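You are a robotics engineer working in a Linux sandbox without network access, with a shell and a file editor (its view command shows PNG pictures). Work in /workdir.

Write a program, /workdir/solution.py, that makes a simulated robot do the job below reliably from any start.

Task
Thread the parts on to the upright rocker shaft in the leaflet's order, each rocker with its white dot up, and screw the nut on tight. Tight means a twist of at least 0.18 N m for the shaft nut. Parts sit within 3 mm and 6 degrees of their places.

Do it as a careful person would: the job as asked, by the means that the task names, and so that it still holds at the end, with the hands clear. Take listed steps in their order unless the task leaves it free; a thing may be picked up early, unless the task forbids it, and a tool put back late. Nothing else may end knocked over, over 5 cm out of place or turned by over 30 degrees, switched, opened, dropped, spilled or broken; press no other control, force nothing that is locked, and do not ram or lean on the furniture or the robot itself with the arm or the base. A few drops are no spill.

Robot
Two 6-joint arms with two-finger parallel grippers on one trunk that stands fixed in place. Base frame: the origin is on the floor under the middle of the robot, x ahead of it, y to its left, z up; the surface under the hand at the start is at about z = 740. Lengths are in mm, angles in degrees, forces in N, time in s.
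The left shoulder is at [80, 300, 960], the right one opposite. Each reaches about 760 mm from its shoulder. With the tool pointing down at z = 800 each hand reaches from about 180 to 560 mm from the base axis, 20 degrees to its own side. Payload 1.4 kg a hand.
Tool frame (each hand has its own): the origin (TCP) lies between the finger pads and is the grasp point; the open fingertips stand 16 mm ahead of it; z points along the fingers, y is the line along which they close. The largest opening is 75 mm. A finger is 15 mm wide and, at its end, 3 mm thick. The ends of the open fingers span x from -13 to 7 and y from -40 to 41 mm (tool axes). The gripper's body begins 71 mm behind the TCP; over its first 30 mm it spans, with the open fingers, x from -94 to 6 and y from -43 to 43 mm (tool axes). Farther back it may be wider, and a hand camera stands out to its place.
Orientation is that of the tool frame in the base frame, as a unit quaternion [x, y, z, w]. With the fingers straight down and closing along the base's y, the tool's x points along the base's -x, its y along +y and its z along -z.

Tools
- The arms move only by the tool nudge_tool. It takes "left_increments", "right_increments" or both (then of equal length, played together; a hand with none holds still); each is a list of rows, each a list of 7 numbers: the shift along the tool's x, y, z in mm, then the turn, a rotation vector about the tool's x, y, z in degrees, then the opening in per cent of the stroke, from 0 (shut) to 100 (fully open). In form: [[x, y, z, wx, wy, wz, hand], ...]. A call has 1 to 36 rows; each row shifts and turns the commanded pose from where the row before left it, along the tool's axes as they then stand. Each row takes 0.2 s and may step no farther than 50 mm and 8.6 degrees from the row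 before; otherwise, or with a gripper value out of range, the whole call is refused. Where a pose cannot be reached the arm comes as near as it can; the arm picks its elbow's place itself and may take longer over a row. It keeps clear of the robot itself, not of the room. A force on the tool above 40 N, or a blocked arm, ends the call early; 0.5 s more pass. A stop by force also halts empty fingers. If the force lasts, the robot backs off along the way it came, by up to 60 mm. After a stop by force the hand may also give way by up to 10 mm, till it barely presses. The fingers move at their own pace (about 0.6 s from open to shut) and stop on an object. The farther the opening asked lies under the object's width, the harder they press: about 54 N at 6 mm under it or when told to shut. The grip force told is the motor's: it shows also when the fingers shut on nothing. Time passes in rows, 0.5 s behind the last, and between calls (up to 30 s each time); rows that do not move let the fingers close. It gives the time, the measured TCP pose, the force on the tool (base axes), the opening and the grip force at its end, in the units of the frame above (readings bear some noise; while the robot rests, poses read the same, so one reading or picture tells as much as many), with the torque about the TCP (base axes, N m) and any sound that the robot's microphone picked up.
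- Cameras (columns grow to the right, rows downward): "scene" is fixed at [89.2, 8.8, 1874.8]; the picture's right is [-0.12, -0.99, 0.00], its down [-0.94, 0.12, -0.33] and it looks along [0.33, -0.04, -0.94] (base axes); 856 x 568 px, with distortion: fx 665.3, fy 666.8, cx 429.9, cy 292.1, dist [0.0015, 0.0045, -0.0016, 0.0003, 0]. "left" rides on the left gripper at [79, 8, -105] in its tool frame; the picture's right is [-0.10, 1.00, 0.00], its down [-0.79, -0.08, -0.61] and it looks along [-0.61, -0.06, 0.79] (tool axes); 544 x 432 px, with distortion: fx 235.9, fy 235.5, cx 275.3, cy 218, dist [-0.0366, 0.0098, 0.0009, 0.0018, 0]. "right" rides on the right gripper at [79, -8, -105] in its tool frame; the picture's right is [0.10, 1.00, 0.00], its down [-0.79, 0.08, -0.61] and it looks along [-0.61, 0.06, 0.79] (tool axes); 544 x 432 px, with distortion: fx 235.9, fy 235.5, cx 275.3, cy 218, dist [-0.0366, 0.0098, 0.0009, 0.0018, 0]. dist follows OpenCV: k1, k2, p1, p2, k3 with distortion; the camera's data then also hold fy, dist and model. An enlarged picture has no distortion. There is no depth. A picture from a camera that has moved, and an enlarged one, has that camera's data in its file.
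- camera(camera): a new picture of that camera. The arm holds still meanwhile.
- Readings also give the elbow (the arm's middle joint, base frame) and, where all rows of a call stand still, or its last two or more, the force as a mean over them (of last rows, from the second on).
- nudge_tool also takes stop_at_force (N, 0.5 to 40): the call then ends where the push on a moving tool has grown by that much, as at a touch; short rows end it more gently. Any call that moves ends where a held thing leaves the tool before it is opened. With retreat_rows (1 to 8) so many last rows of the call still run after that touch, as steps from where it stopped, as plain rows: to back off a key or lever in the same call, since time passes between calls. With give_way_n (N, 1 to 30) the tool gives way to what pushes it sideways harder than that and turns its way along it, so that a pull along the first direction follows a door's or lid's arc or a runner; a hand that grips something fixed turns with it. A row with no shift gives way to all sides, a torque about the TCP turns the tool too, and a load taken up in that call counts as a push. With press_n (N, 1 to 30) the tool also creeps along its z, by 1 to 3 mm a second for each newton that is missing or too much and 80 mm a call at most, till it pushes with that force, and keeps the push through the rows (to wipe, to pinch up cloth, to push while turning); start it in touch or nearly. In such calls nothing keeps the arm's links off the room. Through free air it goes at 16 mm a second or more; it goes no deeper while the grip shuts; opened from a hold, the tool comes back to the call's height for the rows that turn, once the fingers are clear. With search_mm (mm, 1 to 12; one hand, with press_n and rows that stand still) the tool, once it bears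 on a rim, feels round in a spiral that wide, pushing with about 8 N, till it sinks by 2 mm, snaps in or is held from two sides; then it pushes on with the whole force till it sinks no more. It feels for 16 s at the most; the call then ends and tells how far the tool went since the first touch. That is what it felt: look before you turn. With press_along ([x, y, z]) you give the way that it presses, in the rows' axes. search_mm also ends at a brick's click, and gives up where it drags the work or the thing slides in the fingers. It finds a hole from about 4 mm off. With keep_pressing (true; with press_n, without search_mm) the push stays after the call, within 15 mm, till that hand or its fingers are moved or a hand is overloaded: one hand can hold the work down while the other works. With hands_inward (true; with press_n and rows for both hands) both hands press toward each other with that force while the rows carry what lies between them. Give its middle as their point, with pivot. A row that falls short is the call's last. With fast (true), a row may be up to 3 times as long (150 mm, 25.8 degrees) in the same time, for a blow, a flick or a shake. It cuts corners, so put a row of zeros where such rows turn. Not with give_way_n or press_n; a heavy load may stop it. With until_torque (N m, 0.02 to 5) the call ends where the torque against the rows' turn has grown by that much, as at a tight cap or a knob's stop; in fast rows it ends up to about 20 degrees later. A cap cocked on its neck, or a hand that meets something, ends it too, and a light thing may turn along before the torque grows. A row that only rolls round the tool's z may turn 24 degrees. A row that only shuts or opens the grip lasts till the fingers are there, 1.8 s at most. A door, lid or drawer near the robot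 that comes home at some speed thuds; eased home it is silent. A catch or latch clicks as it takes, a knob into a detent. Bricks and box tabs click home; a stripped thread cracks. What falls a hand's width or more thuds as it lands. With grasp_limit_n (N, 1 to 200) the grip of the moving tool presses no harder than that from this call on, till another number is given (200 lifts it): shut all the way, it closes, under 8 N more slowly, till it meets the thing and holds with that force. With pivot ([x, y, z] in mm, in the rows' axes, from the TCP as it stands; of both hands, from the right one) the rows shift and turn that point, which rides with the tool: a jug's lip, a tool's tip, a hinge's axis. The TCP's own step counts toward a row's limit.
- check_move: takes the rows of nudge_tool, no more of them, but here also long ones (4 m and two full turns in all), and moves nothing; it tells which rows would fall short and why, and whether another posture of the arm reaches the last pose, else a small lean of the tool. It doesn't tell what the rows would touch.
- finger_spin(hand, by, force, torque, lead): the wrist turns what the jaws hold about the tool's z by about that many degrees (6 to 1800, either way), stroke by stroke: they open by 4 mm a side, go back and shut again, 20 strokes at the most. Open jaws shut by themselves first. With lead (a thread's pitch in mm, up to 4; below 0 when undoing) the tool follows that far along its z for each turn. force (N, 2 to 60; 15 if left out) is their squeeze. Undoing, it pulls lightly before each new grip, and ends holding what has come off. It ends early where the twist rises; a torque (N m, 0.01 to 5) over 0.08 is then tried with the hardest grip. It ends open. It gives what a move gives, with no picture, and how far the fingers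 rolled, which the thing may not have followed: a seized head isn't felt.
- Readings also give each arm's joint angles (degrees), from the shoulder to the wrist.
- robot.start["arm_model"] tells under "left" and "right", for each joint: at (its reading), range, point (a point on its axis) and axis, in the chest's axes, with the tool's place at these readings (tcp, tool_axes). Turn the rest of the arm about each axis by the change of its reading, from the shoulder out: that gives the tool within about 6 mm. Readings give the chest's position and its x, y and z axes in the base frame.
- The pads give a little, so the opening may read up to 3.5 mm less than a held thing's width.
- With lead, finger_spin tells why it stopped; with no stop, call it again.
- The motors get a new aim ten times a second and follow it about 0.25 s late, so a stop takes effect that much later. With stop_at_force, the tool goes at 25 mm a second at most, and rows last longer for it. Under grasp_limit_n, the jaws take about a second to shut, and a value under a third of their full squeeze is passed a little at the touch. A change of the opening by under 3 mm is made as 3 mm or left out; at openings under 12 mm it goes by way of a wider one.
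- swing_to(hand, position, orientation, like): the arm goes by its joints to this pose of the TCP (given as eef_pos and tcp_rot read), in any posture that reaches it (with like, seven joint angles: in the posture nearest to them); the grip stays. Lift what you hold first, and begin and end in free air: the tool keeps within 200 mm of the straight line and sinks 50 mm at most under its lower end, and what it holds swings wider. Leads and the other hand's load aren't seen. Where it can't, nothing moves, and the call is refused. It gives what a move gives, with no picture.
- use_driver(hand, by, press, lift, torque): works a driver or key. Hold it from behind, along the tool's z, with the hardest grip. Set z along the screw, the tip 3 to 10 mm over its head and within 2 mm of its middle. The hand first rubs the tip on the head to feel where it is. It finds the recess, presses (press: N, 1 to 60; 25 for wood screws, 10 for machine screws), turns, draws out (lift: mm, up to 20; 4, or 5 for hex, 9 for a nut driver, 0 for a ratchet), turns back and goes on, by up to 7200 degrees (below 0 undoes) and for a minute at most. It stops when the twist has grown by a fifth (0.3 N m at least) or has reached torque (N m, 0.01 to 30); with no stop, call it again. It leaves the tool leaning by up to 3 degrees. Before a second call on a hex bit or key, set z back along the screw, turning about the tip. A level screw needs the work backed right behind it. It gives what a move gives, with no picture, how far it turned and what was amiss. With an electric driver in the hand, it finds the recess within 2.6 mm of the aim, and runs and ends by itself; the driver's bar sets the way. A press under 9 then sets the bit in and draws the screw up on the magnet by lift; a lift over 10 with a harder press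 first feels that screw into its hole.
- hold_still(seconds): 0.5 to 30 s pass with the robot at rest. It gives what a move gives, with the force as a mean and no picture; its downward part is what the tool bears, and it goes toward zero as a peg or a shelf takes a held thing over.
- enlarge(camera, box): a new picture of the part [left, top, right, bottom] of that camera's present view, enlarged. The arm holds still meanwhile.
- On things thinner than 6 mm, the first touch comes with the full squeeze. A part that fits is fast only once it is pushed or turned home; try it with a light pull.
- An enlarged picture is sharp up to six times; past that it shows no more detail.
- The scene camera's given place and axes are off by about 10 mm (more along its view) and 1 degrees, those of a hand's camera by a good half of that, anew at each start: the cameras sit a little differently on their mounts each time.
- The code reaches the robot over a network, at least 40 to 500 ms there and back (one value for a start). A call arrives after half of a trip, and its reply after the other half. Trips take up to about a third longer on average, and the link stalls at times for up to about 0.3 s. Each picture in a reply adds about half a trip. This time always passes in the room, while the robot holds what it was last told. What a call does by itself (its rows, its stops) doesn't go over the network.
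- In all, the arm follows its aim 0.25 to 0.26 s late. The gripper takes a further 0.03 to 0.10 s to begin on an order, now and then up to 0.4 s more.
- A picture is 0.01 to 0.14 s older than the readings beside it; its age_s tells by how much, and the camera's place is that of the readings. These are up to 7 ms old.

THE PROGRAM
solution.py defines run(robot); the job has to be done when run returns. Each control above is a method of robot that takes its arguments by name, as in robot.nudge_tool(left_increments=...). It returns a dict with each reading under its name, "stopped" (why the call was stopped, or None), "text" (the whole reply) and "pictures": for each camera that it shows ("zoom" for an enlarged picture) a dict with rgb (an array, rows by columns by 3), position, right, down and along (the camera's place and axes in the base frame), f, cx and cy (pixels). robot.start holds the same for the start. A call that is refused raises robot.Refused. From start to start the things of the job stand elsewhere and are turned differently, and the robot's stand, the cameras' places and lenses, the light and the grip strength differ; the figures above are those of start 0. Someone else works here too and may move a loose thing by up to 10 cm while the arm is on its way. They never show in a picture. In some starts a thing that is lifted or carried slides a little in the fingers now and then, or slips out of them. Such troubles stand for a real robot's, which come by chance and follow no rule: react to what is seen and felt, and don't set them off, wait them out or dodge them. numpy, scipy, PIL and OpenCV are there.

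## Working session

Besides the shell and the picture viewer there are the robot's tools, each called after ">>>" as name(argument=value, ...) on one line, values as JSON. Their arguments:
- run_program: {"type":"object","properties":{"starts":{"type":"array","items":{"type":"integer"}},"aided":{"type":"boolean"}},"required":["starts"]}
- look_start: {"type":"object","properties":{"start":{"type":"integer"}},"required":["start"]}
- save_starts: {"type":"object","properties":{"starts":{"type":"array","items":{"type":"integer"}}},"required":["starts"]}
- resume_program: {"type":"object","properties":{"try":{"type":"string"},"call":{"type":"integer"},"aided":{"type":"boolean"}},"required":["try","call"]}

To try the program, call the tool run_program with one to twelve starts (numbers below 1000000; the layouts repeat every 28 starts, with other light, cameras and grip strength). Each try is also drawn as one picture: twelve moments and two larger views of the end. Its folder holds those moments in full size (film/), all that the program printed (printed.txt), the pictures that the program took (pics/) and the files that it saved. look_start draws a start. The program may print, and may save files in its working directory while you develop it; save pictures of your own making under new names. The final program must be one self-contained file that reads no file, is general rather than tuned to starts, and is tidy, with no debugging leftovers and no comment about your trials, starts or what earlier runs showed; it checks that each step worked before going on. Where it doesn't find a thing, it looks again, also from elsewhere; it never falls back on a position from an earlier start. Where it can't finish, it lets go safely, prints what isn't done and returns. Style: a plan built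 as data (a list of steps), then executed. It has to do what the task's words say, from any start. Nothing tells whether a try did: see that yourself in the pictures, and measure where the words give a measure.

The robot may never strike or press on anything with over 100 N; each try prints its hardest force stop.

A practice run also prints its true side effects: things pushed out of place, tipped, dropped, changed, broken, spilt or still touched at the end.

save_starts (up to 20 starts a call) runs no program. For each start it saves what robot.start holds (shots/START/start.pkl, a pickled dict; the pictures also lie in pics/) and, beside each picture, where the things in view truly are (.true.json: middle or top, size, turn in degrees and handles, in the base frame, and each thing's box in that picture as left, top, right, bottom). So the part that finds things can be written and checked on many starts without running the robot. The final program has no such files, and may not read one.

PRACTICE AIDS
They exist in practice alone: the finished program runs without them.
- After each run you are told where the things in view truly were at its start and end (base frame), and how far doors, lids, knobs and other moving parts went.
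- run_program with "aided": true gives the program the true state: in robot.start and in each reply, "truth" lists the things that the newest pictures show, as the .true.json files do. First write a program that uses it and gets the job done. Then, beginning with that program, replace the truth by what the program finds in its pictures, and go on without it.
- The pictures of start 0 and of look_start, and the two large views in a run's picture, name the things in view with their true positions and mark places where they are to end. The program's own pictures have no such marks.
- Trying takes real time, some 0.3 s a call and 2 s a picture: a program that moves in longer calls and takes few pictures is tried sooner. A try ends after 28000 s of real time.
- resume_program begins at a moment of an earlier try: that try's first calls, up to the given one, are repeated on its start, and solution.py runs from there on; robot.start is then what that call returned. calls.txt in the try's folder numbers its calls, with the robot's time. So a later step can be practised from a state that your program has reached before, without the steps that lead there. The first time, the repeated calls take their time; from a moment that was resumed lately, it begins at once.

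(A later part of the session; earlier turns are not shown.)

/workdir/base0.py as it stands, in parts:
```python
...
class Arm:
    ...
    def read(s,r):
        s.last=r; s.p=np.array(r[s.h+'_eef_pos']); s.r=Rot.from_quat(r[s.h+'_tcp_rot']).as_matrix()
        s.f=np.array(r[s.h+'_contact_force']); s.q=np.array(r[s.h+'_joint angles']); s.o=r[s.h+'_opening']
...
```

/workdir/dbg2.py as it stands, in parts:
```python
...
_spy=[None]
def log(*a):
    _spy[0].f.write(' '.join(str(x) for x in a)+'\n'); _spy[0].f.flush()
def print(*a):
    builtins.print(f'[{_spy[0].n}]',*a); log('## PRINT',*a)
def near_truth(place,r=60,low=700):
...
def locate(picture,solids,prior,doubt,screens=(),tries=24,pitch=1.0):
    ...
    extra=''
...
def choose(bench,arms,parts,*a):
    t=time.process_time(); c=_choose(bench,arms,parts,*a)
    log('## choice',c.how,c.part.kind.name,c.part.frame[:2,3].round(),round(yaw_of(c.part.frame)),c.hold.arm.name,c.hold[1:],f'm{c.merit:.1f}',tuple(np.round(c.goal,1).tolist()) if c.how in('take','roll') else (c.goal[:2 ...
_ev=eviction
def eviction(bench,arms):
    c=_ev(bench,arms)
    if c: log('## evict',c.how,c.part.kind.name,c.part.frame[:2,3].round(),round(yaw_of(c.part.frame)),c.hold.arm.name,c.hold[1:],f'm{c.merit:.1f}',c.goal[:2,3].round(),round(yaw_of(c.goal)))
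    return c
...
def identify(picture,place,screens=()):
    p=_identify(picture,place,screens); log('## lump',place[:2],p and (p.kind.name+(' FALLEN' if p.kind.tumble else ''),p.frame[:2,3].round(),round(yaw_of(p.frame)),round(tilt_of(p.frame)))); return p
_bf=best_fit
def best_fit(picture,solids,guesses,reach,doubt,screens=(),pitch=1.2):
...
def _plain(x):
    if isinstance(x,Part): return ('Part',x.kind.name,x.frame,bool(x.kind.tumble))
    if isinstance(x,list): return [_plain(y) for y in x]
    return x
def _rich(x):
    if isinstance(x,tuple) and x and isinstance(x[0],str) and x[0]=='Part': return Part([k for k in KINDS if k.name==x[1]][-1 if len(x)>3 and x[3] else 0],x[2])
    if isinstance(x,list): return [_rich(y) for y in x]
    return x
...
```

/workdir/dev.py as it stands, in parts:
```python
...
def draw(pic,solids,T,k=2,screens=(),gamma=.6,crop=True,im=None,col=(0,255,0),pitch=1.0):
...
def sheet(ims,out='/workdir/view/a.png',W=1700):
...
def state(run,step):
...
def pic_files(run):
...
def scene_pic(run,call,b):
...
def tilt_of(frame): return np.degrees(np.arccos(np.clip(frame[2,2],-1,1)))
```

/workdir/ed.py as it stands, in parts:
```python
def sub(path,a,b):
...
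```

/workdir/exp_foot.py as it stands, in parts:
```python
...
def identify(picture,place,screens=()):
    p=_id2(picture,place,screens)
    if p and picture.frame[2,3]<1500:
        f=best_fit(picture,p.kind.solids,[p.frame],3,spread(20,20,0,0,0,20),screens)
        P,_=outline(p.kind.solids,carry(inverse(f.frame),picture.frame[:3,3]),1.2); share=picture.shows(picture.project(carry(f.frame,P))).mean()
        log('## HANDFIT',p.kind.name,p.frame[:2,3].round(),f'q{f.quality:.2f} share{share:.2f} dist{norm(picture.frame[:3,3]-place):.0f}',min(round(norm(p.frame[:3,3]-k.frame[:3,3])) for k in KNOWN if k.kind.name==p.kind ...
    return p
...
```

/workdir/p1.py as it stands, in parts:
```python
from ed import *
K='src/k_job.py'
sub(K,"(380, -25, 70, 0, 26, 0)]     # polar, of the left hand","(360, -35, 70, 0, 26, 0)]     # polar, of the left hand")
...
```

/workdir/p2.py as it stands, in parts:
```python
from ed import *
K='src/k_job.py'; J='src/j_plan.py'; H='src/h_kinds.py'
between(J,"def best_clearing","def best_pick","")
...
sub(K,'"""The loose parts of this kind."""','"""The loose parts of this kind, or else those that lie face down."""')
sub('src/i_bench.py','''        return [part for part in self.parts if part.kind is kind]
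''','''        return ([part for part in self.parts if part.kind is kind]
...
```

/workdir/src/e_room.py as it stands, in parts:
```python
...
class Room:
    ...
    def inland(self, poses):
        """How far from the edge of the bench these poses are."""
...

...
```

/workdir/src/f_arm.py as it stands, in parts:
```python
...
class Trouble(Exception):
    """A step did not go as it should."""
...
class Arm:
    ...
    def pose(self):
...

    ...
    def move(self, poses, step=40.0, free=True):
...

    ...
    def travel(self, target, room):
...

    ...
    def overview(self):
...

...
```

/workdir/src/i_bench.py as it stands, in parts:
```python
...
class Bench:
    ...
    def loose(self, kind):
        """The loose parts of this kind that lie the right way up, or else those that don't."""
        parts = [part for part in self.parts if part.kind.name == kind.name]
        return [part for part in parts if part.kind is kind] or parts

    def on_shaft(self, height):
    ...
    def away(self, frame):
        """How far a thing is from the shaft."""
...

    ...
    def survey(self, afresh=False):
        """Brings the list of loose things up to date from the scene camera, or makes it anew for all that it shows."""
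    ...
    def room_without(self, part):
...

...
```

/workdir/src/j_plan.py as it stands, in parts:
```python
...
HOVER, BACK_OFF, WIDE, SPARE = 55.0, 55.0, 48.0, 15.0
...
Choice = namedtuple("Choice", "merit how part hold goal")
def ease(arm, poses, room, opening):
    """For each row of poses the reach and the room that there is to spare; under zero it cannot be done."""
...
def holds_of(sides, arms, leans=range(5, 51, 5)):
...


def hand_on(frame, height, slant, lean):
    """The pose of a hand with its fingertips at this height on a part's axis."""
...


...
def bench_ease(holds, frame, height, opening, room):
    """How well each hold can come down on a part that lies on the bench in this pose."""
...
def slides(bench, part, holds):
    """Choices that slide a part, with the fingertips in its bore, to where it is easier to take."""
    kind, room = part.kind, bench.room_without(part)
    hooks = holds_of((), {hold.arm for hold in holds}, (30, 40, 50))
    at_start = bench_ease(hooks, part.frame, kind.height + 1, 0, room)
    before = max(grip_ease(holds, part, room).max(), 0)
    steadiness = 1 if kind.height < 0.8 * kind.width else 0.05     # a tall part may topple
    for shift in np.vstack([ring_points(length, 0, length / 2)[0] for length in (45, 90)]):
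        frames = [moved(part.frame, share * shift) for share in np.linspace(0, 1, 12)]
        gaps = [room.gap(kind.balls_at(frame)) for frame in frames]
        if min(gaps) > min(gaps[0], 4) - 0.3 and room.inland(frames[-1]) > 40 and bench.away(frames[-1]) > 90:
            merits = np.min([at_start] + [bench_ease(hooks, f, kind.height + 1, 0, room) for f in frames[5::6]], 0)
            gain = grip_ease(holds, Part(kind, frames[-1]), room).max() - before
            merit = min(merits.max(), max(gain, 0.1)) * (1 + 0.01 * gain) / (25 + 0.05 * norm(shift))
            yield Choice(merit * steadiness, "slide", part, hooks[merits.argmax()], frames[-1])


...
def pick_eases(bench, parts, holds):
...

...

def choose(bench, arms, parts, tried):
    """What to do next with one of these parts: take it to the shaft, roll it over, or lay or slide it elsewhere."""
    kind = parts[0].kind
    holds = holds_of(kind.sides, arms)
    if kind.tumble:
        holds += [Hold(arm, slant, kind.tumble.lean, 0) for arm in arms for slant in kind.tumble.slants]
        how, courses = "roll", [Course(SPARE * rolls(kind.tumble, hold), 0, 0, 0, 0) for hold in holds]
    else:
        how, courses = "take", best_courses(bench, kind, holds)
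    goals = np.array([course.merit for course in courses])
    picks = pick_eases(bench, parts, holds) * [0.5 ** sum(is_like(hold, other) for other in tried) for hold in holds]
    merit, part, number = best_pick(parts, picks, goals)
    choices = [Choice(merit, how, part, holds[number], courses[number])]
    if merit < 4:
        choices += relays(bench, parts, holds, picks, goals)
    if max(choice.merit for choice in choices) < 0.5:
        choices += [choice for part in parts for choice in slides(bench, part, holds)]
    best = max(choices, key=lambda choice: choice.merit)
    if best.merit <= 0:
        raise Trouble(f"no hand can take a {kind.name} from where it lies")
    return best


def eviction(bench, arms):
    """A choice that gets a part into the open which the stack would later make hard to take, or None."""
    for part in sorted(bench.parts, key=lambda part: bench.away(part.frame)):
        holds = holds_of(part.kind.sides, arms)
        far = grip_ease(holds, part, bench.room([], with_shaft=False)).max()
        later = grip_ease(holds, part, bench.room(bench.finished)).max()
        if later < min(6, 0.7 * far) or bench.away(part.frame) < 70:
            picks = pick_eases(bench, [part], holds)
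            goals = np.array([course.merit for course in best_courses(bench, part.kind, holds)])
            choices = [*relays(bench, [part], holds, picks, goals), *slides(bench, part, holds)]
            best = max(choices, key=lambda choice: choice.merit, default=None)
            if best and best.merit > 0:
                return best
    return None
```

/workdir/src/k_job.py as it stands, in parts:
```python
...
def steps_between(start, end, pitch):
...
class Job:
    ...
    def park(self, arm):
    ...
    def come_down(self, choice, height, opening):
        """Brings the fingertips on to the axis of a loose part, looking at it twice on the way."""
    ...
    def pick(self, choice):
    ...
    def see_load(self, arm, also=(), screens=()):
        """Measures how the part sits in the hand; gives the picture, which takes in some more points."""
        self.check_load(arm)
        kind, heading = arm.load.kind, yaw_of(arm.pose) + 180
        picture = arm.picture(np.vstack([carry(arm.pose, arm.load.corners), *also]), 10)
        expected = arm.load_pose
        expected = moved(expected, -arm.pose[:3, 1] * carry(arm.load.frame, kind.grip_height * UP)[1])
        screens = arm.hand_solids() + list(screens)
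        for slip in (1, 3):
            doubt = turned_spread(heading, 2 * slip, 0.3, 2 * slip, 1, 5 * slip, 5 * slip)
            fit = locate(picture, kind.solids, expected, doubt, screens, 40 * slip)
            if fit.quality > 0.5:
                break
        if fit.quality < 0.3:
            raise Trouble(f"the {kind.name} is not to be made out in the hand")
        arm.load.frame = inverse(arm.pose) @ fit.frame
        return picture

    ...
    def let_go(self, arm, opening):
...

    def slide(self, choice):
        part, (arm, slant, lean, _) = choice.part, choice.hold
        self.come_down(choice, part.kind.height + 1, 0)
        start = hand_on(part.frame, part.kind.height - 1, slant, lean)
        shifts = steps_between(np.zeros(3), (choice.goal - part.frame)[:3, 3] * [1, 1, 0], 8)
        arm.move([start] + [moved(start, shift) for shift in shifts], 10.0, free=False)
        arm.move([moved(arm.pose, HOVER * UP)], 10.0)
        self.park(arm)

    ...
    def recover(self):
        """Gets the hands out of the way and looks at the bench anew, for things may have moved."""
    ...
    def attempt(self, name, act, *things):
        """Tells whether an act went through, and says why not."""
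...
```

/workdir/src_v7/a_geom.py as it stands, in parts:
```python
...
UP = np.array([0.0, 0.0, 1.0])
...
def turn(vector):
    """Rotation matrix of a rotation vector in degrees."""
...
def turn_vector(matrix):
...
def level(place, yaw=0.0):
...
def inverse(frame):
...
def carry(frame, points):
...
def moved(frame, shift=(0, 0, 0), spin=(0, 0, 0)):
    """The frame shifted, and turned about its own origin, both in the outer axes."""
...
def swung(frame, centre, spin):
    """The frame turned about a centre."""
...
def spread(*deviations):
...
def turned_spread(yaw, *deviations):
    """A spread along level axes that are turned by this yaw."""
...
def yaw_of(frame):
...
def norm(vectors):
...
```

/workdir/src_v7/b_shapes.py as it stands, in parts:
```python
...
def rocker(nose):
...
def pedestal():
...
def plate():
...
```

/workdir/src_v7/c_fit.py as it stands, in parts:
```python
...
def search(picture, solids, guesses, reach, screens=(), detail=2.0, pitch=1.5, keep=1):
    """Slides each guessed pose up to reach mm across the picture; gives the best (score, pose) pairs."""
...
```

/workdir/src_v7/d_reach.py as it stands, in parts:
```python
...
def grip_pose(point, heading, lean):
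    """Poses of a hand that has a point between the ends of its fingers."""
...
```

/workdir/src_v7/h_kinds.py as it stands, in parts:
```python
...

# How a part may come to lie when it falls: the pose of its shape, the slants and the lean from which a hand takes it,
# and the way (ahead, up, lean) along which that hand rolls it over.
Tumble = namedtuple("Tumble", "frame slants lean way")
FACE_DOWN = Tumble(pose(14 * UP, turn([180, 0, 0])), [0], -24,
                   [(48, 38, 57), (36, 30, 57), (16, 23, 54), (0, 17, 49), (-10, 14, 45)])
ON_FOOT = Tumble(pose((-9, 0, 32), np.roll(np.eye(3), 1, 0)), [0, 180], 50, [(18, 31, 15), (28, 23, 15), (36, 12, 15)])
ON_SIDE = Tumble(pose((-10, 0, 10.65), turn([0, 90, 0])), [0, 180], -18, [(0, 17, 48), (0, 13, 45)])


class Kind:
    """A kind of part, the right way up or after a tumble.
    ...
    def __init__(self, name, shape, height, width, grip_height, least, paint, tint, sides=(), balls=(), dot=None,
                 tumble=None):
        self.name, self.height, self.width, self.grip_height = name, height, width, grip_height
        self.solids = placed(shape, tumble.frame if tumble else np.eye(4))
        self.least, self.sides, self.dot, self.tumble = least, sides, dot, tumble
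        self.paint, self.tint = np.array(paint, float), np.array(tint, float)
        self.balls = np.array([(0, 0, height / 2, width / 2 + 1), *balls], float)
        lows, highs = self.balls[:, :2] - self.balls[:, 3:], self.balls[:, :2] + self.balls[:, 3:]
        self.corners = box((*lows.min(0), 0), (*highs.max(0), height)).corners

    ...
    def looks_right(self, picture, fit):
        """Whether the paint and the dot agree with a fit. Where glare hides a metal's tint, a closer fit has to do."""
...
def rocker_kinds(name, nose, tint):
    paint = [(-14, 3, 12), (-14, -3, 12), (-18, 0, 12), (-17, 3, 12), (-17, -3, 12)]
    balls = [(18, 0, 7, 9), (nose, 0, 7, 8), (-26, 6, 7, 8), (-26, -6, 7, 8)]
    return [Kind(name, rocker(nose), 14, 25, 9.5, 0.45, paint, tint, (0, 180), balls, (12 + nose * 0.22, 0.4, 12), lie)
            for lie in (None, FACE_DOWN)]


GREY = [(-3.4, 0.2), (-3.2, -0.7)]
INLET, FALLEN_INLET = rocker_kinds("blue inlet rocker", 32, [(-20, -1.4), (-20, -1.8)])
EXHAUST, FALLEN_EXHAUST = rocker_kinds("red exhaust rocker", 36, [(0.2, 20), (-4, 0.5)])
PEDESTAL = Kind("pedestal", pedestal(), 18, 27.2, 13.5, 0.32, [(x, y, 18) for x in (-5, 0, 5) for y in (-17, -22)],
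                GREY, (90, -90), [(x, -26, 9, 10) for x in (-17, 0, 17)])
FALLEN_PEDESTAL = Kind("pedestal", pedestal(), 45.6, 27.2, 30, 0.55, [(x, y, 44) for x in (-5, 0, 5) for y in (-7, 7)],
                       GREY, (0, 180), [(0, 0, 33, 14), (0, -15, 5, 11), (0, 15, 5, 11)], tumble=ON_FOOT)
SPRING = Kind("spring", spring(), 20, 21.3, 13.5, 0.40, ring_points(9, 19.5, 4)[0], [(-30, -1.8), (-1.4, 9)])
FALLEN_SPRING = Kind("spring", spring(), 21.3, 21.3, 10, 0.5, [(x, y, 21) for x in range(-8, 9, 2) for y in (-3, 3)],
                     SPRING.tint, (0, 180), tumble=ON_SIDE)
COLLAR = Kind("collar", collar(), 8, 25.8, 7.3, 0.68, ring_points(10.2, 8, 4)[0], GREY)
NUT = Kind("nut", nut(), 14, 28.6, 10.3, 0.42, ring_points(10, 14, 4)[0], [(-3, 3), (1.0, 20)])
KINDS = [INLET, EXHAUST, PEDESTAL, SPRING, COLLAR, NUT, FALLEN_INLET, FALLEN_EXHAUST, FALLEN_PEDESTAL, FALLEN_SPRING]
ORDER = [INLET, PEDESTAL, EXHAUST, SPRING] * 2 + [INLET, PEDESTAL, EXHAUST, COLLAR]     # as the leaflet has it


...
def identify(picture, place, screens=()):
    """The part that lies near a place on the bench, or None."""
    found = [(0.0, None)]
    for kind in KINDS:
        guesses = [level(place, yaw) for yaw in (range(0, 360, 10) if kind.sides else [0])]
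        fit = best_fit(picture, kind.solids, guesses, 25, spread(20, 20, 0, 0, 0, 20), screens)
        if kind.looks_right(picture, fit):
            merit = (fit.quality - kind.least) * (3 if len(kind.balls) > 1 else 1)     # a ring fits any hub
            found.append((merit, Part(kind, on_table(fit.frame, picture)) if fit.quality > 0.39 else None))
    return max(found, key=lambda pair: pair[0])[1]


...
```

```bash
cd /workdir && grep -E "choice|PRINT" runs/057_start226/log.txt | cut -c1-150 | head -32; python3 - <<'E'
exec(open('dev.py').read())
import re
F=pic_files('057_start226'); n=0; sel=[]
for l in open('runs/057_start226/log.txt'):
    m=re.match(r'(\d+) ',l)
    if m: n=int(m[1])
    m=re.match(r'## lump \[(6\d\d)\. +([12]\d\d)\.\]',l)
    if m: sel.append((n,l.strip()))
print(sel[:7])
ims=[cv2.imread(F[n]) for n,l in sel if 'None' in l]
sheet([ims[0]]+[i for i in ims if i.shape[1]<600][:3],W=1500)
E
```

```text
## choice take blue inlet rocker [655. 206.] -35 left (16, 30, 16) m8.2 (6.8, -74.2, -74.2, 60.0, 7.0) cpu0.7
## PRINT thread on a blue inlet rocker: the left hand was stopped: stopped in row 5 (left hand): the held thing left the tool; the commanded pose is n
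## choice take blue inlet rocker [513. -77.] 5 left (16, 45, 16) m6.9 (6.9, -74.2, -74.2, 60.0, 7.0) cpu0.6
## choice take pedestal [346. 184.] -83 left (90, 25, 0) m18.2 (14.1, -24.3, 0.1, 60.0, 0.0) cpu0.3
## PRINT set the pedestal in its place: the pedestal is not to be made out on the shaft
## choice take red exhaust rocker [ 471. -221.] -168 right (172, 35, 8) m18.3 (15.0, 82.5, 82.5, 60.0, 0.0) cpu0.4
## choice take spring [324.  30.] 5 left (300, 30, 0) m19.5 (15.0, -66.5, -66.5, 60.0, 0.0) cpu0.1
## choice lay blue inlet rocker [530.  83.] 134 left (180, 30, 0) m4.9 (array([358., 192.]), -150) cpu4.3
## choice take blue inlet rocker [357. 192.] -150 right (180, 35, 0) m18.6 (14.4, 75.1, 91.2, 60.0, 0.0) cpu0.4
## choice take pedestal [ 304. -123.] 144 left (90, 30, 0) m18.0 (14.6, 1.6, 1.6, 60.0, 0.0) cpu0.2
## choice take red exhaust rocker [ 290. -216.] 136 right (164, 30, 16) m15.0 (14.6, 64.9, 75.9, 60.0, 0.0) cpu0.4
## PRINT thread on a red exhaust rocker: the right hand was stopped: stopped in row 7 (right hand): the held thing left the tool; the commanded pose i
## choice take red exhaust rocker [ 302. -212.] 140 right (164, 40, 16) m12.5 (15.0, 75.9, 75.9, 60.0, 0.0) cpu0.4
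## choice take spring [309. 260.] -3 right (75, 35, 0) m18.4 (15.0, 12.8, 12.8, 60.0, 0.0) cpu0.1
## PRINT thread on a blue inlet rocker: no blue inlet rocker is to be seen
## PRINT thread on a blue inlet rocker: no blue inlet rocker is to be seen
## PRINT thread on a blue inlet rocker: no blue inlet rocker is to be seen
## PRINT thread on a blue inlet rocker: no blue inlet rocker is to be seen
## PRINT thread on a blue inlet rocker: no blue inlet rocker is to be seen
## PRINT thread on a blue inlet rocker: no blue inlet rocker is to be seen
## PRINT thread on a blue inlet rocker: no blue inlet rocker is to be seen
## PRINT thread on a blue inlet rocker: no blue inlet rocker is to be seen
## PRINT Not done: thread on a blue inlet rocker, set the blue inlet rocker in its place, thread on a pedestal, set the pedestal in its place, thread 
## PRINT cpu 857
[(6, "## lump [656. 206.] ('blue inlet rocker', array([655., 206.]), -35, 0)"), (74, '## lump [642. 200.] None'), (166, '## lump [642. 200.] None'), (358, '## lump [642. 200.] None'), (434, '## lump [642. 200.] None'), (444, '## lump [636. 192.] None'), (464, '## lump [648. 210.] None')]
```

View /workdir/view/a.png

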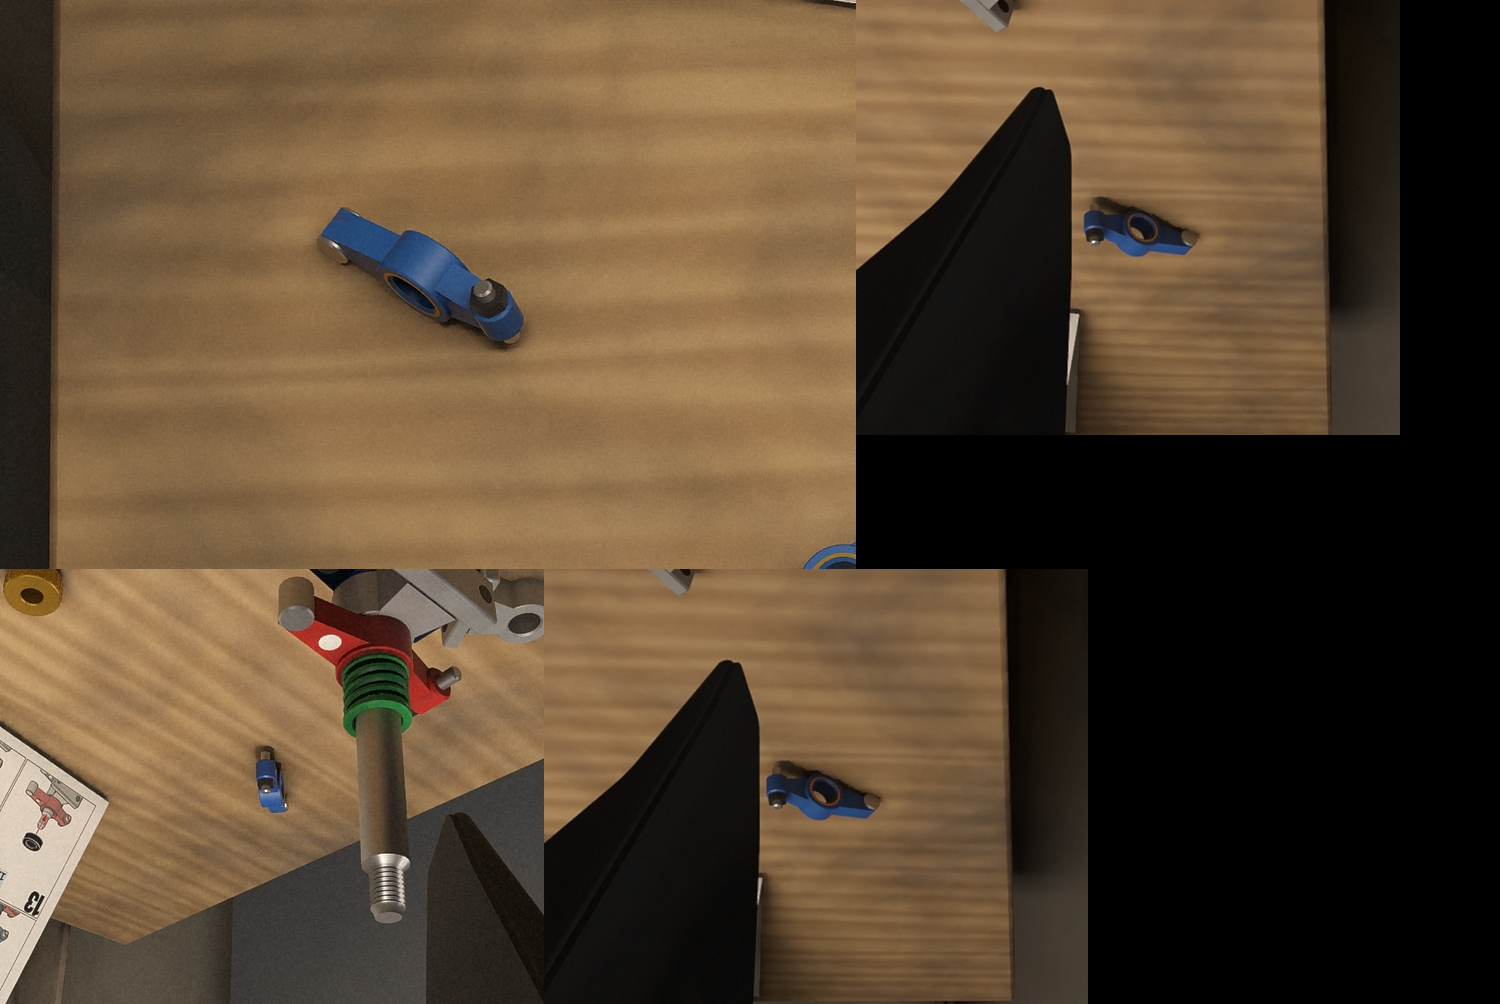

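```bash
cd /workdir && python3 - <<'E'
import glob,re
for d in sorted(glob.glob('runs/0[2-5]*')):
    try: L=open(d+'/log.txt').read().split('\n')
    except: continue
    if not any('STEP 1 ' in l for l in L): continue
    out=[]
    for i,l in enumerate(L):
        if re.match(r'\d+ ',l) and 'left the tool' in l:
            z=re.search(r'pos\[([^]]*)\]',l)[1].split(',')[2]
            what=[x for x in L[:i] if '## choice' in x or '## evict' in x][-1].split()[3]
            after=[]
            for x in L[i:]:
                if '## choice' in x: break
                if '## lump' in x: after.append(x)
            out.append(f"{what[:3]}@{float(z)-740:.0f}"+('F' if any('FALLEN' in a for a in after) else ''))
    print(d[5:],' '.join(out),'NOTDONE' if any('Not done' in l for l in L) else '',end=' | ')
E
```

```text
022_start14 ped@75 NOTDONE | 022_start2  NOTDONE | 029_start0   | 029_start23  NOTDONE | 029_start4 red@74 NOTDONE | 029_start5  NOTDONE | 030_start11   | 030_start21 blu@229  | 030_start23   | 030_start3   | 030_start4 red@132  | 030_start5   | 031_start57   | 031_start62   | 031_start63 ped@81  | 031_start64   | 031_start65   | 031_start69   | 031_start71   | 031_start73   | 035_start100 red@77  | 035_start102   | 035_start103   | 035_start104   | 035_start86   | 035_start94   | 035_start96   | 035_start98   | 036_start106   | 036_start107   | 036_start108   | 036_start109   | 036_start110   | 036_start111   | 037_start197   | 037_start199   | 037_start200   | 037_start201 blu@75  | 037_start202   | 037_start203 blu@78  | 037_start205 blu@142 NOTDONE | 037_start207   | 037_start209   | 037_start211 blu@86  | 057_start197  NOTDONE | 057_start205 blu@157F NOTDONE | 057_start207 red@82  | 057_start224   | 057_start226 blu@146 red@75 NOTDONE | 057_start232   |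 057_start234   | 057_start236  NOTDONE | 
```

```bash
cd /workdir && python3 - <<'E'
from ed import sub
sub('src/h_kinds.py','''# How a part may come to lie when it falls: the pose of its shape, the slants and the lean from which a hand takes it,
# and the way (ahead, up, lean) along which that hand rolls it over.
Tumble = namedtuple("Tumble", "frame slants lean way")
''','''# How a part may come to lie when it falls: the pose of its shape, the slants and the lean from which a hand takes it,
# and the way (ahead, up, lean) along which that hand rolls it over. With no way, it is pushed over along its y.
Tumble = namedtuple("Tumble", "frame slants lean way", defaults=((), 0, None))
''')
sub('src/h_kinds.py','''(0, 13, 45)])
''','''(0, 13, 45)])
ON_EDGES = [Tumble(pose((0, 7, 12.5), turn([90, 0, 0]) @ turn(UP * angle))) for angle in (0, 180)]
ON_FLANK = Tumble(pose((14, 9, 13.6), turn([90, 0, 0]) @ turn(UP * -111.4)))
''')
sub('src/h_kinds.py','''    return [Kind(name, rocker(nose), 14, 25, 9.5, 0.45, paint, tint, (0, 180), balls, (12 + nose * 0.22, 0.4, 12), lie)
            for lie in (None, FACE_DOWN)]
''','''    dot, ridge = (12 + nose * 0.22, 0.4, 12), [(0, -3, 25), (0, 3, 25), (-15, 0, 19), (15, 0, 19), (20, 0, 18)]
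    ends = [(19, 0, 12, 9), (nose, 0, 12, 8), (-27, 0, 8, 8), (-27, 0, 19, 8)]
    return ([Kind(name, rocker(nose), 14, 25, 9.5, 0.45, paint, tint, (0, 180), balls, dot, tumble)
             for tumble in (None, FACE_DOWN)]
            + [Kind(name, rocker(nose), 26, 25, 19, 0.5, ridge, tint, (0, 180), ends, None, edge) for edge in ON_EDGES])
''')
sub('src/h_kinds.py','INLET, FALLEN_INLET = ','INLET, *FALLEN_INLETS = ')
sub('src/h_kinds.py','EXHAUST, FALLEN_EXHAUST = ','EXHAUST, *FALLEN_EXHAUSTS = ')
sub('src/h_kinds.py','''FALLEN_PEDESTAL = Kind("pedestal", pedestal(), 45.6, 27.2, 30, 0.55, [(x, y, 44) for x in (-5, 0, 5) for y in (-7, 7)],
                       GREY, (0, 180), [(0, 0, 33, 14), (0, -15, 5, 11), (0, 15, 5, 11)], tumble=ON_FOOT)
''','''FALLEN_PEDESTALS = [
    Kind("pedestal", pedestal(), 45.6, 27.2, 30, 0.55, [(x, y, 44) for x in (-5, 0, 5) for y in (-7, 7)],
         GREY, (0, 180), [(0, 0, 33, 14), (0, -15, 5, 11), (0, 15, 5, 11)], tumble=ON_FOOT),
    Kind("pedestal", pedestal(), 47.6, 27.2, 24, 0.55, [(x, y, 26) for x in (9, 14, 19) for y in (-4, 4)],
         GREY, (0, 180), [(14, 0, 14, 14), (-17, 0, 10, 11), (-5, 0, 39, 11)], tumble=ON_FLANK)]
''')
sub('src/h_kinds.py','''KINDS = [INLET, EXHAUST, PEDESTAL, SPRING, COLLAR, NUT, FALLEN_INLET, FALLEN_EXHAUST, FALLEN_PEDESTAL, FALLEN_SPRING]
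''','''KINDS = [INLET, EXHAUST, PEDESTAL, SPRING, COLLAR, NUT,
         *FALLEN_INLETS, *FALLEN_EXHAUSTS, *FALLEN_PEDESTALS, FALLEN_SPRING]
''')
sub('src/h_kinds.py','''        self.paint, self.tint = ''','''        self.on_edge = tumble is not None and tumble.way is None
        self.paint, self.tint = ''')
sub('src/h_kinds.py','''        fit = best_fit(picture, kind.solids, guesses, 25, spread(20, 20, 0, 0, 0, 20), screens)
''','''        sway = 3 * kind.on_edge
        fit = best_fit(picture, kind.solids, guesses, 25, spread(20, 20, 0, sway, sway, 20), screens)
''')
sub('src/j_plan.py','''            yield Choice(merit * steadiness, "slide", part, hooks[merits.argmax()], frames[-1])
''','''            way = np.linspace(0 * shift, shift @ part.frame[:3, :3], 12) + (kind.height - 1) * UP
            yield Choice(merit * steadiness, "push", part, hooks[merits.argmax()], way)


def toppling(bench, arms, part):
    """The choice that pushes a part over which stands on its edge."""
    kind, hooks = part.kind, holds_of((), arms, (20, 30, 40, 50))
    back = 14 + kind.height / 2
    way = [(0, -back, kind.height + 4), (0, -back, kind.grip_height), (0, 8, kind.grip_height)]
    merits = np.minimum(*(bench_ease(hooks, part.frame @ pose((0, y, 0)), z, 0, room)
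                          for (_, y, z), room in zip(way[1:], (bench.room(), bench.room_without(part)))))
    return Choice(merits.max(), "push", part, hooks[merits.argmax()], way)
''')
sub('src/j_plan.py','''def choose(bench, arms, parts, tried):
    """What to do next with one of these parts: take it to the shaft, roll it over, or lay or slide it elsewhere."""
    kind = parts[0].kind
''','''def handlings(bench, arms, parts, tried):
    """Choices that take one of some like parts to the shaft or roll it over, or else lay or slide it elsewhere."""
    kind = parts[0].kind
''')
sub('src/j_plan.py','''    best = max(choices, key=lambda choice: choice.merit)
    if best.merit <= 0:
        raise Trouble(f"no hand can take a {kind.name} from where it lies")
    return best
''','''    return choices


def choose(bench, arms, parts, tried):
    """What to do next with one of these parts; those that lie the right way up come first."""
    for kind in KINDS:
        like = [part for part in parts if part.kind is kind]
        if like:
            choices = [toppling(bench, arms, like[0])] if kind.on_edge else handlings(bench, arms, like, tried)
            best = max(choices, key=lambda choice: choice.merit)
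            if best.merit > 0:
                return best
    raise Trouble(f"no hand can take a {parts[0].kind.name} from where it lies")
''')
sub('src/j_plan.py','''    for part in sorted(bench.parts, key=lambda part: bench.away(part.frame)):
''','''    for part in sorted((part for part in bench.parts if not part.kind.tumble), key=lambda part: bench.away(part.frame)):
''')
sub('src/i_bench.py','''        """The loose parts of this kind that lie the right way up, or else those that don't."""
        parts = [part for part in self.parts if part.kind.name == kind.name]
        return [part for part in parts if part.kind is kind] or parts
''','''        """The loose parts of this kind, whichever way up they lie."""
        return [part for part in self.parts if part.kind.name == kind.name]
''')
sub('src/k_job.py','''    def slide(self, choice):
        part, (arm, slant, lean, _) = choice.part, choice.hold
        self.come_down(choice, part.kind.height + 1, 0)
        start = hand_on(part.frame, part.kind.height - 1, slant, lean)
        shifts = steps_between(np.zeros(3), (choice.goal - part.frame)[:3, 3] * [1, 1, 0], 8)
        arm.move([start] + [moved(start, shift) for shift in shifts], 10.0, free=False)
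''','''    def push(self, choice):
        """Slides or topples a part with the shut fingers, along a way that is given in the part's frame."""
        part, (arm, slant, lean, _) = choice.part, choice.hold
        self.come_down(choice, choice.goal[0][2] + 2, 0)
        arm.move(grip_pose(carry(part.frame, choice.goal), yaw_of(part.frame) + slant, lean), 9.0, free=False)
''')
sub('src/j_plan.py','way = [(0, -back, kind.height + 4)','way = [(0, -back, kind.height + 10)')
sub('src/k_job.py','''        for slip in (1, 3):
            doubt = turned_spread(heading, 2 * slip, 0.3, 2 * slip, 1, 5 * slip, 5 * slip)
            fit = locate(picture, kind.solids, expected, doubt, screens, 40 * slip)
            if fit.quality > 0.5:
                break
''','''
        def fitted(slip):
            doubt = turned_spread(heading, 2 * slip, 0.3, 2 * slip, 1, 5 * slip, 5 * slip)
            return locate(picture, kind.solids, expected, doubt, screens, 40 * slip)

        fit = fitted(1)
        if fit.quality < 0.5:
            fit = fitted(3)
''')
sub('dbg2.py',"else (c.goal[:2,3].round(),round(yaw_of(c.goal)))","else np.round(c.goal[-1]) if c.how=='push' else (c.goal[:2,3].round(),round(yaw_of(c.goal)))")
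sub('dbg2.py',"f'm{c.merit:.1f}',c.goal[:2,3].round(),round(yaw_of(c.goal)))","f'm{c.merit:.1f}',np.round(c.goal[-1]) if c.how=='push' else (c.goal[:2,3].round(),round(yaw_of(c.goal))))")
sub('dbg2.py',"(' FALLEN' if p.kind.tumble else '')","(f' FALLEN{KINDS.index(p.kind)}' if p.kind.tumble else '')")
sub('dbg2.py',"x.frame,bool(x.kind.tumble))","x.frame,[k for k in KINDS if k.name==x.kind.name].index(x.kind))")
for f in('dbg2.py','dev.py'): sub(f,"[-1 if len(x)>3 and x[3] else 0]","[int(x[3]) if len(x)>3 else 0]")
E
cat > t84.py <<'E'
exec(open('dev.py').read())
job=state('057_start226',20); b=job.bench
ims=[]
for call in (74,434):
    p=scene_pic('057_start226',call,b); place=np.array([642,200,740.])
    for kind in KINDS:
        g=[level(place,y) for y in (range(0,360,10) if kind.sides else [0])]; s=3*kind.on_edge; t=time.time()
        f=best_fit(p,kind.solids,g,25,spread(20,20,0,s,s,20)); print(KINDS.index(kind),kind.name[:4],f'{f.quality:.2f}',kind.looks_right(p,f),round(tilt_of(f.frame)),f'{time.time()-t:.1f}s',end=' | ')
        if kind in FALLEN_INLETS or kind is FALLEN_PEDESTALS[1]: ims.append(draw(p,kind.solids,f.frame))
    part=identify(p,place); print(KINDS.index(part.kind),part.frame[:3,3],yaw_of(part.frame))
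b.parts.append(part); b.strangers=[s for s in b.strangers if norm(s-place)>40]
c=choose(b,job.arms,[part],[]); print(c.merit,c.hold.arm.name,c.hold[1:])
sheet(ims[:4],W=2000)
E
python3 t84.py; cat exp_drop.py
```

```text
0 blue 0.35 False 0 0.4s | 1 red  0.30 False 0 0.4s | 2 pede 0.30 False 0 0.4s | 3 spri 0.39 False 0 0.0s | 4 coll 0.35 False 0 0.0s | 5 nut 0.33 False 0 0.0s | 6 blue 0.32 False 0 0.3s | 7 blue 0.55 True 5 0.3s | 8 blue 0.57 True 4 0.3s | 9 red  0.31 False 0 0.3s | 10 red  0.51 False 4 0.3s | 11 red  0.56 False 4 0.3s | 12 pede 0.31 False 0 0.3s | 13 pede 0.36 False 1 0.4s | 14 spri 0.51 False 0 0.1s | 8 [637.24 197.67 740.  ] -126.57184414198213
0 blue 0.32 False 0 0.4s | 1 red  0.31 False 0 0.4s | 2 pede 0.28 False 0 0.4s | 3 spri 0.38 False 0 0.0s | 4 coll 0.33 False 0 0.0s | 5 nut 0.36 False 0 0.0s | 6 blue 0.32 False 0 0.3s | 7 blue 0.55 True 4 0.3s | 8 blue 0.54 True 4 0.3s | 9 red  0.30 False 0 0.3s | 10 red  0.51 False 4 0.3s | 11 red  0.55 False 4 0.3s | 12 pede 0.34 False 0 0.3s | 13 pede 0.33 False 1 0.4s | 14 spri 0.57 False 0 0.1s | 7 [637.26 197.48 740.  ] -126.47945306238454
12.987638845394025 left (165, 40, 0)

def experiment(job):
    b=job.bench; rng=np.random.default_rng(int(abs(b.plate[0,3]*100)))
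    for n in range(26):
        b.survey(afresh=True)
        P=[p for p in b.parts if p.kind.sides and b.away(p.frame)>100 and b.room().inland(p.frame)>90]
        if not P: break
        p=P[rng.integers(len(P))]
        holds=holds_of(p.kind.sides,job.arms,range(15,46,10)); e=pick_eases(b,[p],holds)[0]
        if e.max()<3: continue
        c=Choice(1,'take',p,holds[e.argmax()],None); arm=c.hold.arm
        def act():
            job.pick(c); h=rng.uniform(0,110); at=arm.pose[:3,3]
            arm.move([moved(arm.pose,h*UP)],20.0)
            job.let_go(arm,WIDE); job.park(arm); b.overview()
            log('## DROP',p.kind.name,round(h+55),at[:2].round(),[t for t in near_truth(at,110) if t[0] in('inl','exh','sha')],'call',_spy[0].n)
        if not job.attempt('drop',act): job.recover()
```

View /workdir/view/a.png

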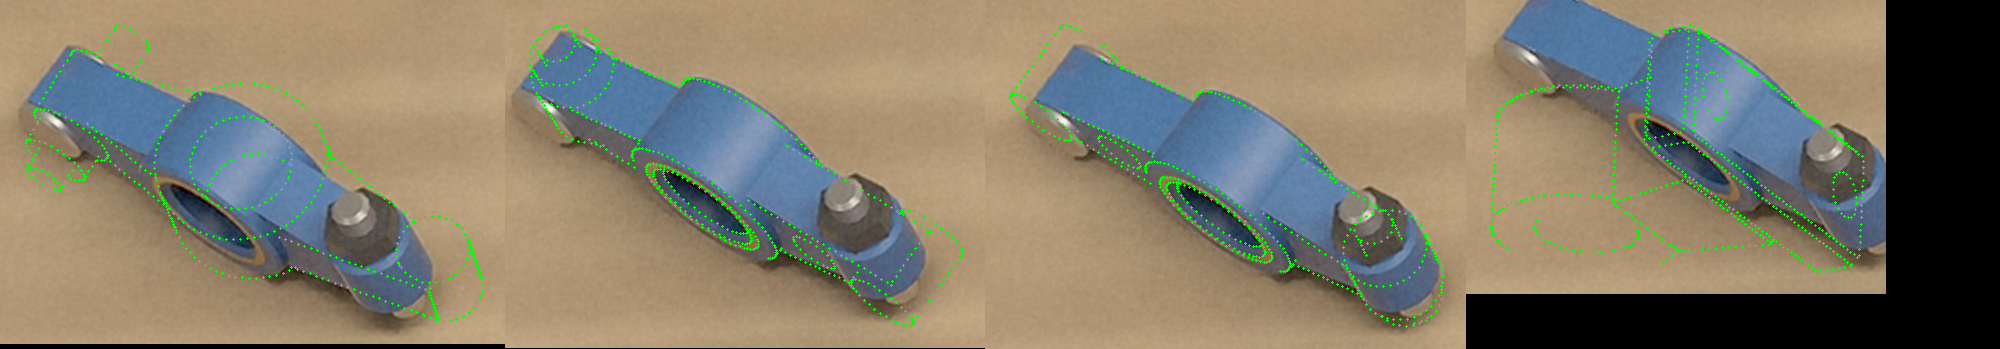

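```bash
cd /workdir && cat > t85.py <<'E'
exec(open('dev.py').read())
job=state('057_start226',20); b=job.bench
ims=[]
p=scene_pic('057_start226',74,b); kind=KINDS[7]
for t in (0,6,12):
    T=level([637.2,197.6,740],53.5)@swung(np.eye(4),12.5*UP,[0,t,0])
    f=locate(p,kind.solids,T,spread(2,2,0,3,3,2)); print(f.quality,turn_vector(inverse(level([0,0,0],53.5))@f.frame)); ims.append(draw(p,kind.solids,f.frame))
sheet(ims,W=1600)
E
python3 t85.py
```

```text
0.7673383118069106 [ 0.14 10.73 -0.78]
0.77598899422825 [ 0.23 11.06 -0.83]
0.7749283094076206 [ 0.07 11.3  -0.92]
```

View /workdir/view/a.png

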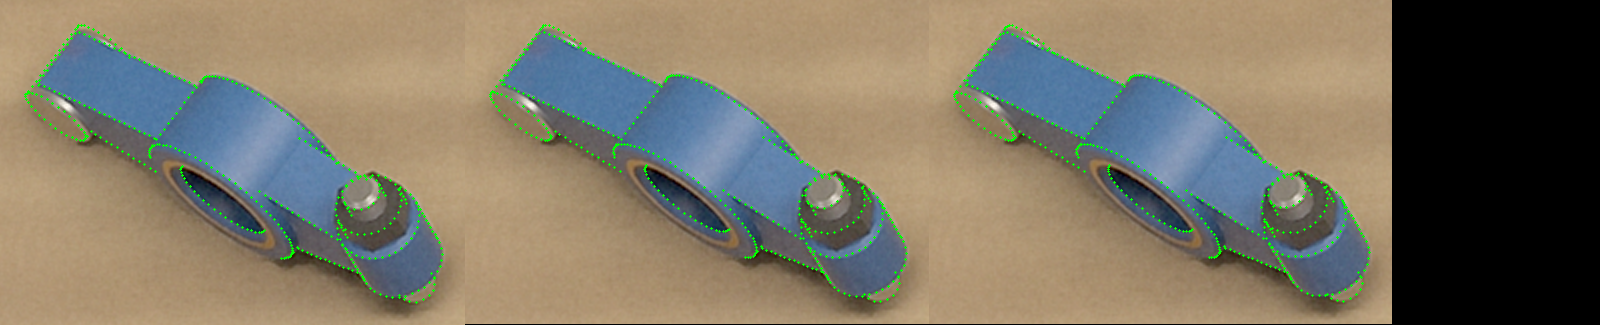

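```bash
cd /workdir && python3 - <<'E'
from ed import sub
sub('src/h_kinds.py','for angle in (0, 180)]','for angle in (-11.5, 191.5)]')
sub('src/h_kinds.py','rocker(nose), 26, 25, 19,','rocker(nose), 31, 25, 20,')
sub('src/h_kinds.py','ends = [(19, 0, 12, 9), (nose, 0, 12, 8), (-27, 0, 8, 8), (-27, 0, 19, 8)]','ends = [(19, 0, 9, 9), (nose, 0, 6, 8), (-28, 0, 12, 8), (-25, 0, 24, 8)]')
sub('src/h_kinds.py','(-15, 0, 19), (15, 0, 19), (20, 0, 18)]','(-15, 0, 22), (15, 0, 16), (20, 0, 15)]')
sub('src/h_kinds.py','''        sway = 3 * kind.on_edge
        fit = best_fit(picture, kind.solids, guesses, 25, spread(20, 20, 0, sway, sway, 20), screens)
''','''        fit = best_fit(picture, kind.solids, guesses, 25, spread(20, 20, 0, 0, 0, 20), screens)
''')
sub('src/j_plan.py','back = 14 + kind.height / 2','back = 12 + kind.height / 2')
E
cat > exp_drop.py <<'E'

def experiment(job):
    b=job.bench; rng=np.random.default_rng(int(abs(b.plate[0,3]*100))+1)
    def odd(): return [t for t in near_truth(b.plate[:3,3],600) if t[0] in('inl','exh','sha') and t[5]]
    for n in range(22):
        b.survey(afresh=True)
        for _ in range(4):
            F=[p for p in b.parts if p.kind.tumble]
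            if not F: break
            def fix():
                c=choose(b,job.arms,F[-1:],[]); getattr(job,c.how)(c)
            if not job.attempt('fix',fix): job.recover()
            b.survey(); log('## FIXED',odd(),len(b.parts),'call',_spy[0].n)
        P=[p for p in b.parts if p.kind.sides and not p.kind.tumble and 110<b.away(p.frame)<260 and b.room().inland(p.frame)>110]
        if not P: break
        p=P[rng.integers(len(P))]
        holds=holds_of(p.kind.sides,job.arms,range(15,46,10)); e=pick_eases(b,[p],holds)[0]
        if e.max()<3: continue
        c=Choice(1,'take',p,holds[e.argmax()],None); arm=c.hold.arm
        def act():
            job.pick(c); at=arm.pose[:3,3]; ahead=np.cross(arm.pose[:3,1],UP)
            for _ in range(12):
                h=rng.uniform(0,50); r=rng.uniform(40,75)*rng.choice([-1,1]); T=moved(arm.pose,h*UP,ahead*r)
                if ease(arm,T[None,None],b.room(),48)[0]>5: arm.travel(T,b.room()); break
            else: r=0
            job.let_go(arm,WIDE); job.park(arm); b.overview()
            log('## DROP',p.kind.name,round(h+55),round(r),at[:2].round(),odd(),'call',_spy[0].n)
        if not job.attempt('drop',act): job.recover()
E
./resume.sh 057_start197 4 exp_drop.py
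```

```text
resume 057_start197 call 60
```

>>> resume_program(try="057_start197", call=60, aided=true)

```text
start 197: the program ran to its end; ended at 2544 s after 859 calls; force stops 0; side effects: none; picture: runs/064_start197/film.png
truly, at the start (base frame, mm): inlet rocker middle [328.0, -122.0, 747.0], turned 132.0 degrees; shaft pedestal middle [619.0, -9.0, 749.0], turned 156.0 degrees; exhaust rocker middle [390.0, -262.0, 747.0], turned 1.0 degrees; spacer spring middle [364.0, 125.0, 750.0], turned -72.0 degrees; inlet rocker middle [527.0, 100.0, 747.0], turned 99.0 degrees; shaft pedestal middle [402.0, -357.0, 749.0], turned -149.0 degrees; exhaust rocker middle [513.0, -189.0, 747.0], turned -13.0 degrees; spacer spring middle [414.0, -168.0, 750.0], turned 9.0 degrees; inlet rocker middle [464.0, 54.0, 747.0], turned 90.0 degrees; shaft pedestal middle [692.0, 101.0, 749.0], turned -168.0 degrees; exhaust rocker middle [586.0, -106.0, 747.0], turned 84.0 degrees; end collar middle [355.0, 78.0, 744.0], turned -51.0 degrees; shaft nut middle [347.0, -16.0, 747.0], turned -24.0 degrees; new spacer middle [395.0, -430.0, 746.0], turned 90.0 degrees; new nozzle middle [485.0, -430.0, 767.0], turned 90.0 degrees; sooty nozzle middle [595.0, -510.0, 767.0], turned 90.0 degrees
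truly, at the end (base frame, mm): inlet rocker middle [328.0, -122.0, 747.0], turned 132.0 degrees; shaft pedestal middle [575.0, -1.0, 749.0], turned 147.0 degrees; exhaust rocker middle [352.0, -279.0, 747.0], turned -11.0 degrees; spacer spring middle [351.0, 144.0, 750.0], turned -46.0 degrees; inlet rocker middle [524.0, 99.0, 747.0], turned 98.0 degrees; shaft pedestal middle [402.0, -357.0, 749.0], turned -149.0 degrees; exhaust rocker middle [309.0, -219.0, 747.0], turned -91.0 degrees; spacer spring middle [414.0, -168.0, 750.0], turned 9.0 degrees; inlet rocker middle [386.0, 112.0, 747.0], turned 30.0 degrees; shaft pedestal middle [549.0, 107.0, 753.0], turned 22.0 degrees; exhaust rocker middle [534.0, -112.0, 747.0], turned 151.0 degrees; end collar middle [353.0, 77.0, 744.0], turned -51.0 degrees; shaft nut middle [347.0, -16.0, 747.0], turned -24.0 degrees; new spacer middle [395.0, -430.0, 746.0], turned 90.0 degrees; right spares cupboard door middle [529.0, 588.0, 920.0], turned to 0.0 degrees (shut 0.0, open 105.0)
truly, parts that move: right spares cupboard door turns from 0 (shut) to 105 (open) degrees: 0 at the start, 0 to 0 on the way, 0 at the end
[919] cpu 1415
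```

```bash
cd /workdir && grep -E "DROP|FIXED|choice|PRINT|FALLEN" runs/059*/log.txt | sed 's/array//g; s/\.0\b//g' | cut -c1-190
```

```text
grep: runs/059*/log.txt: No such file or directory
```

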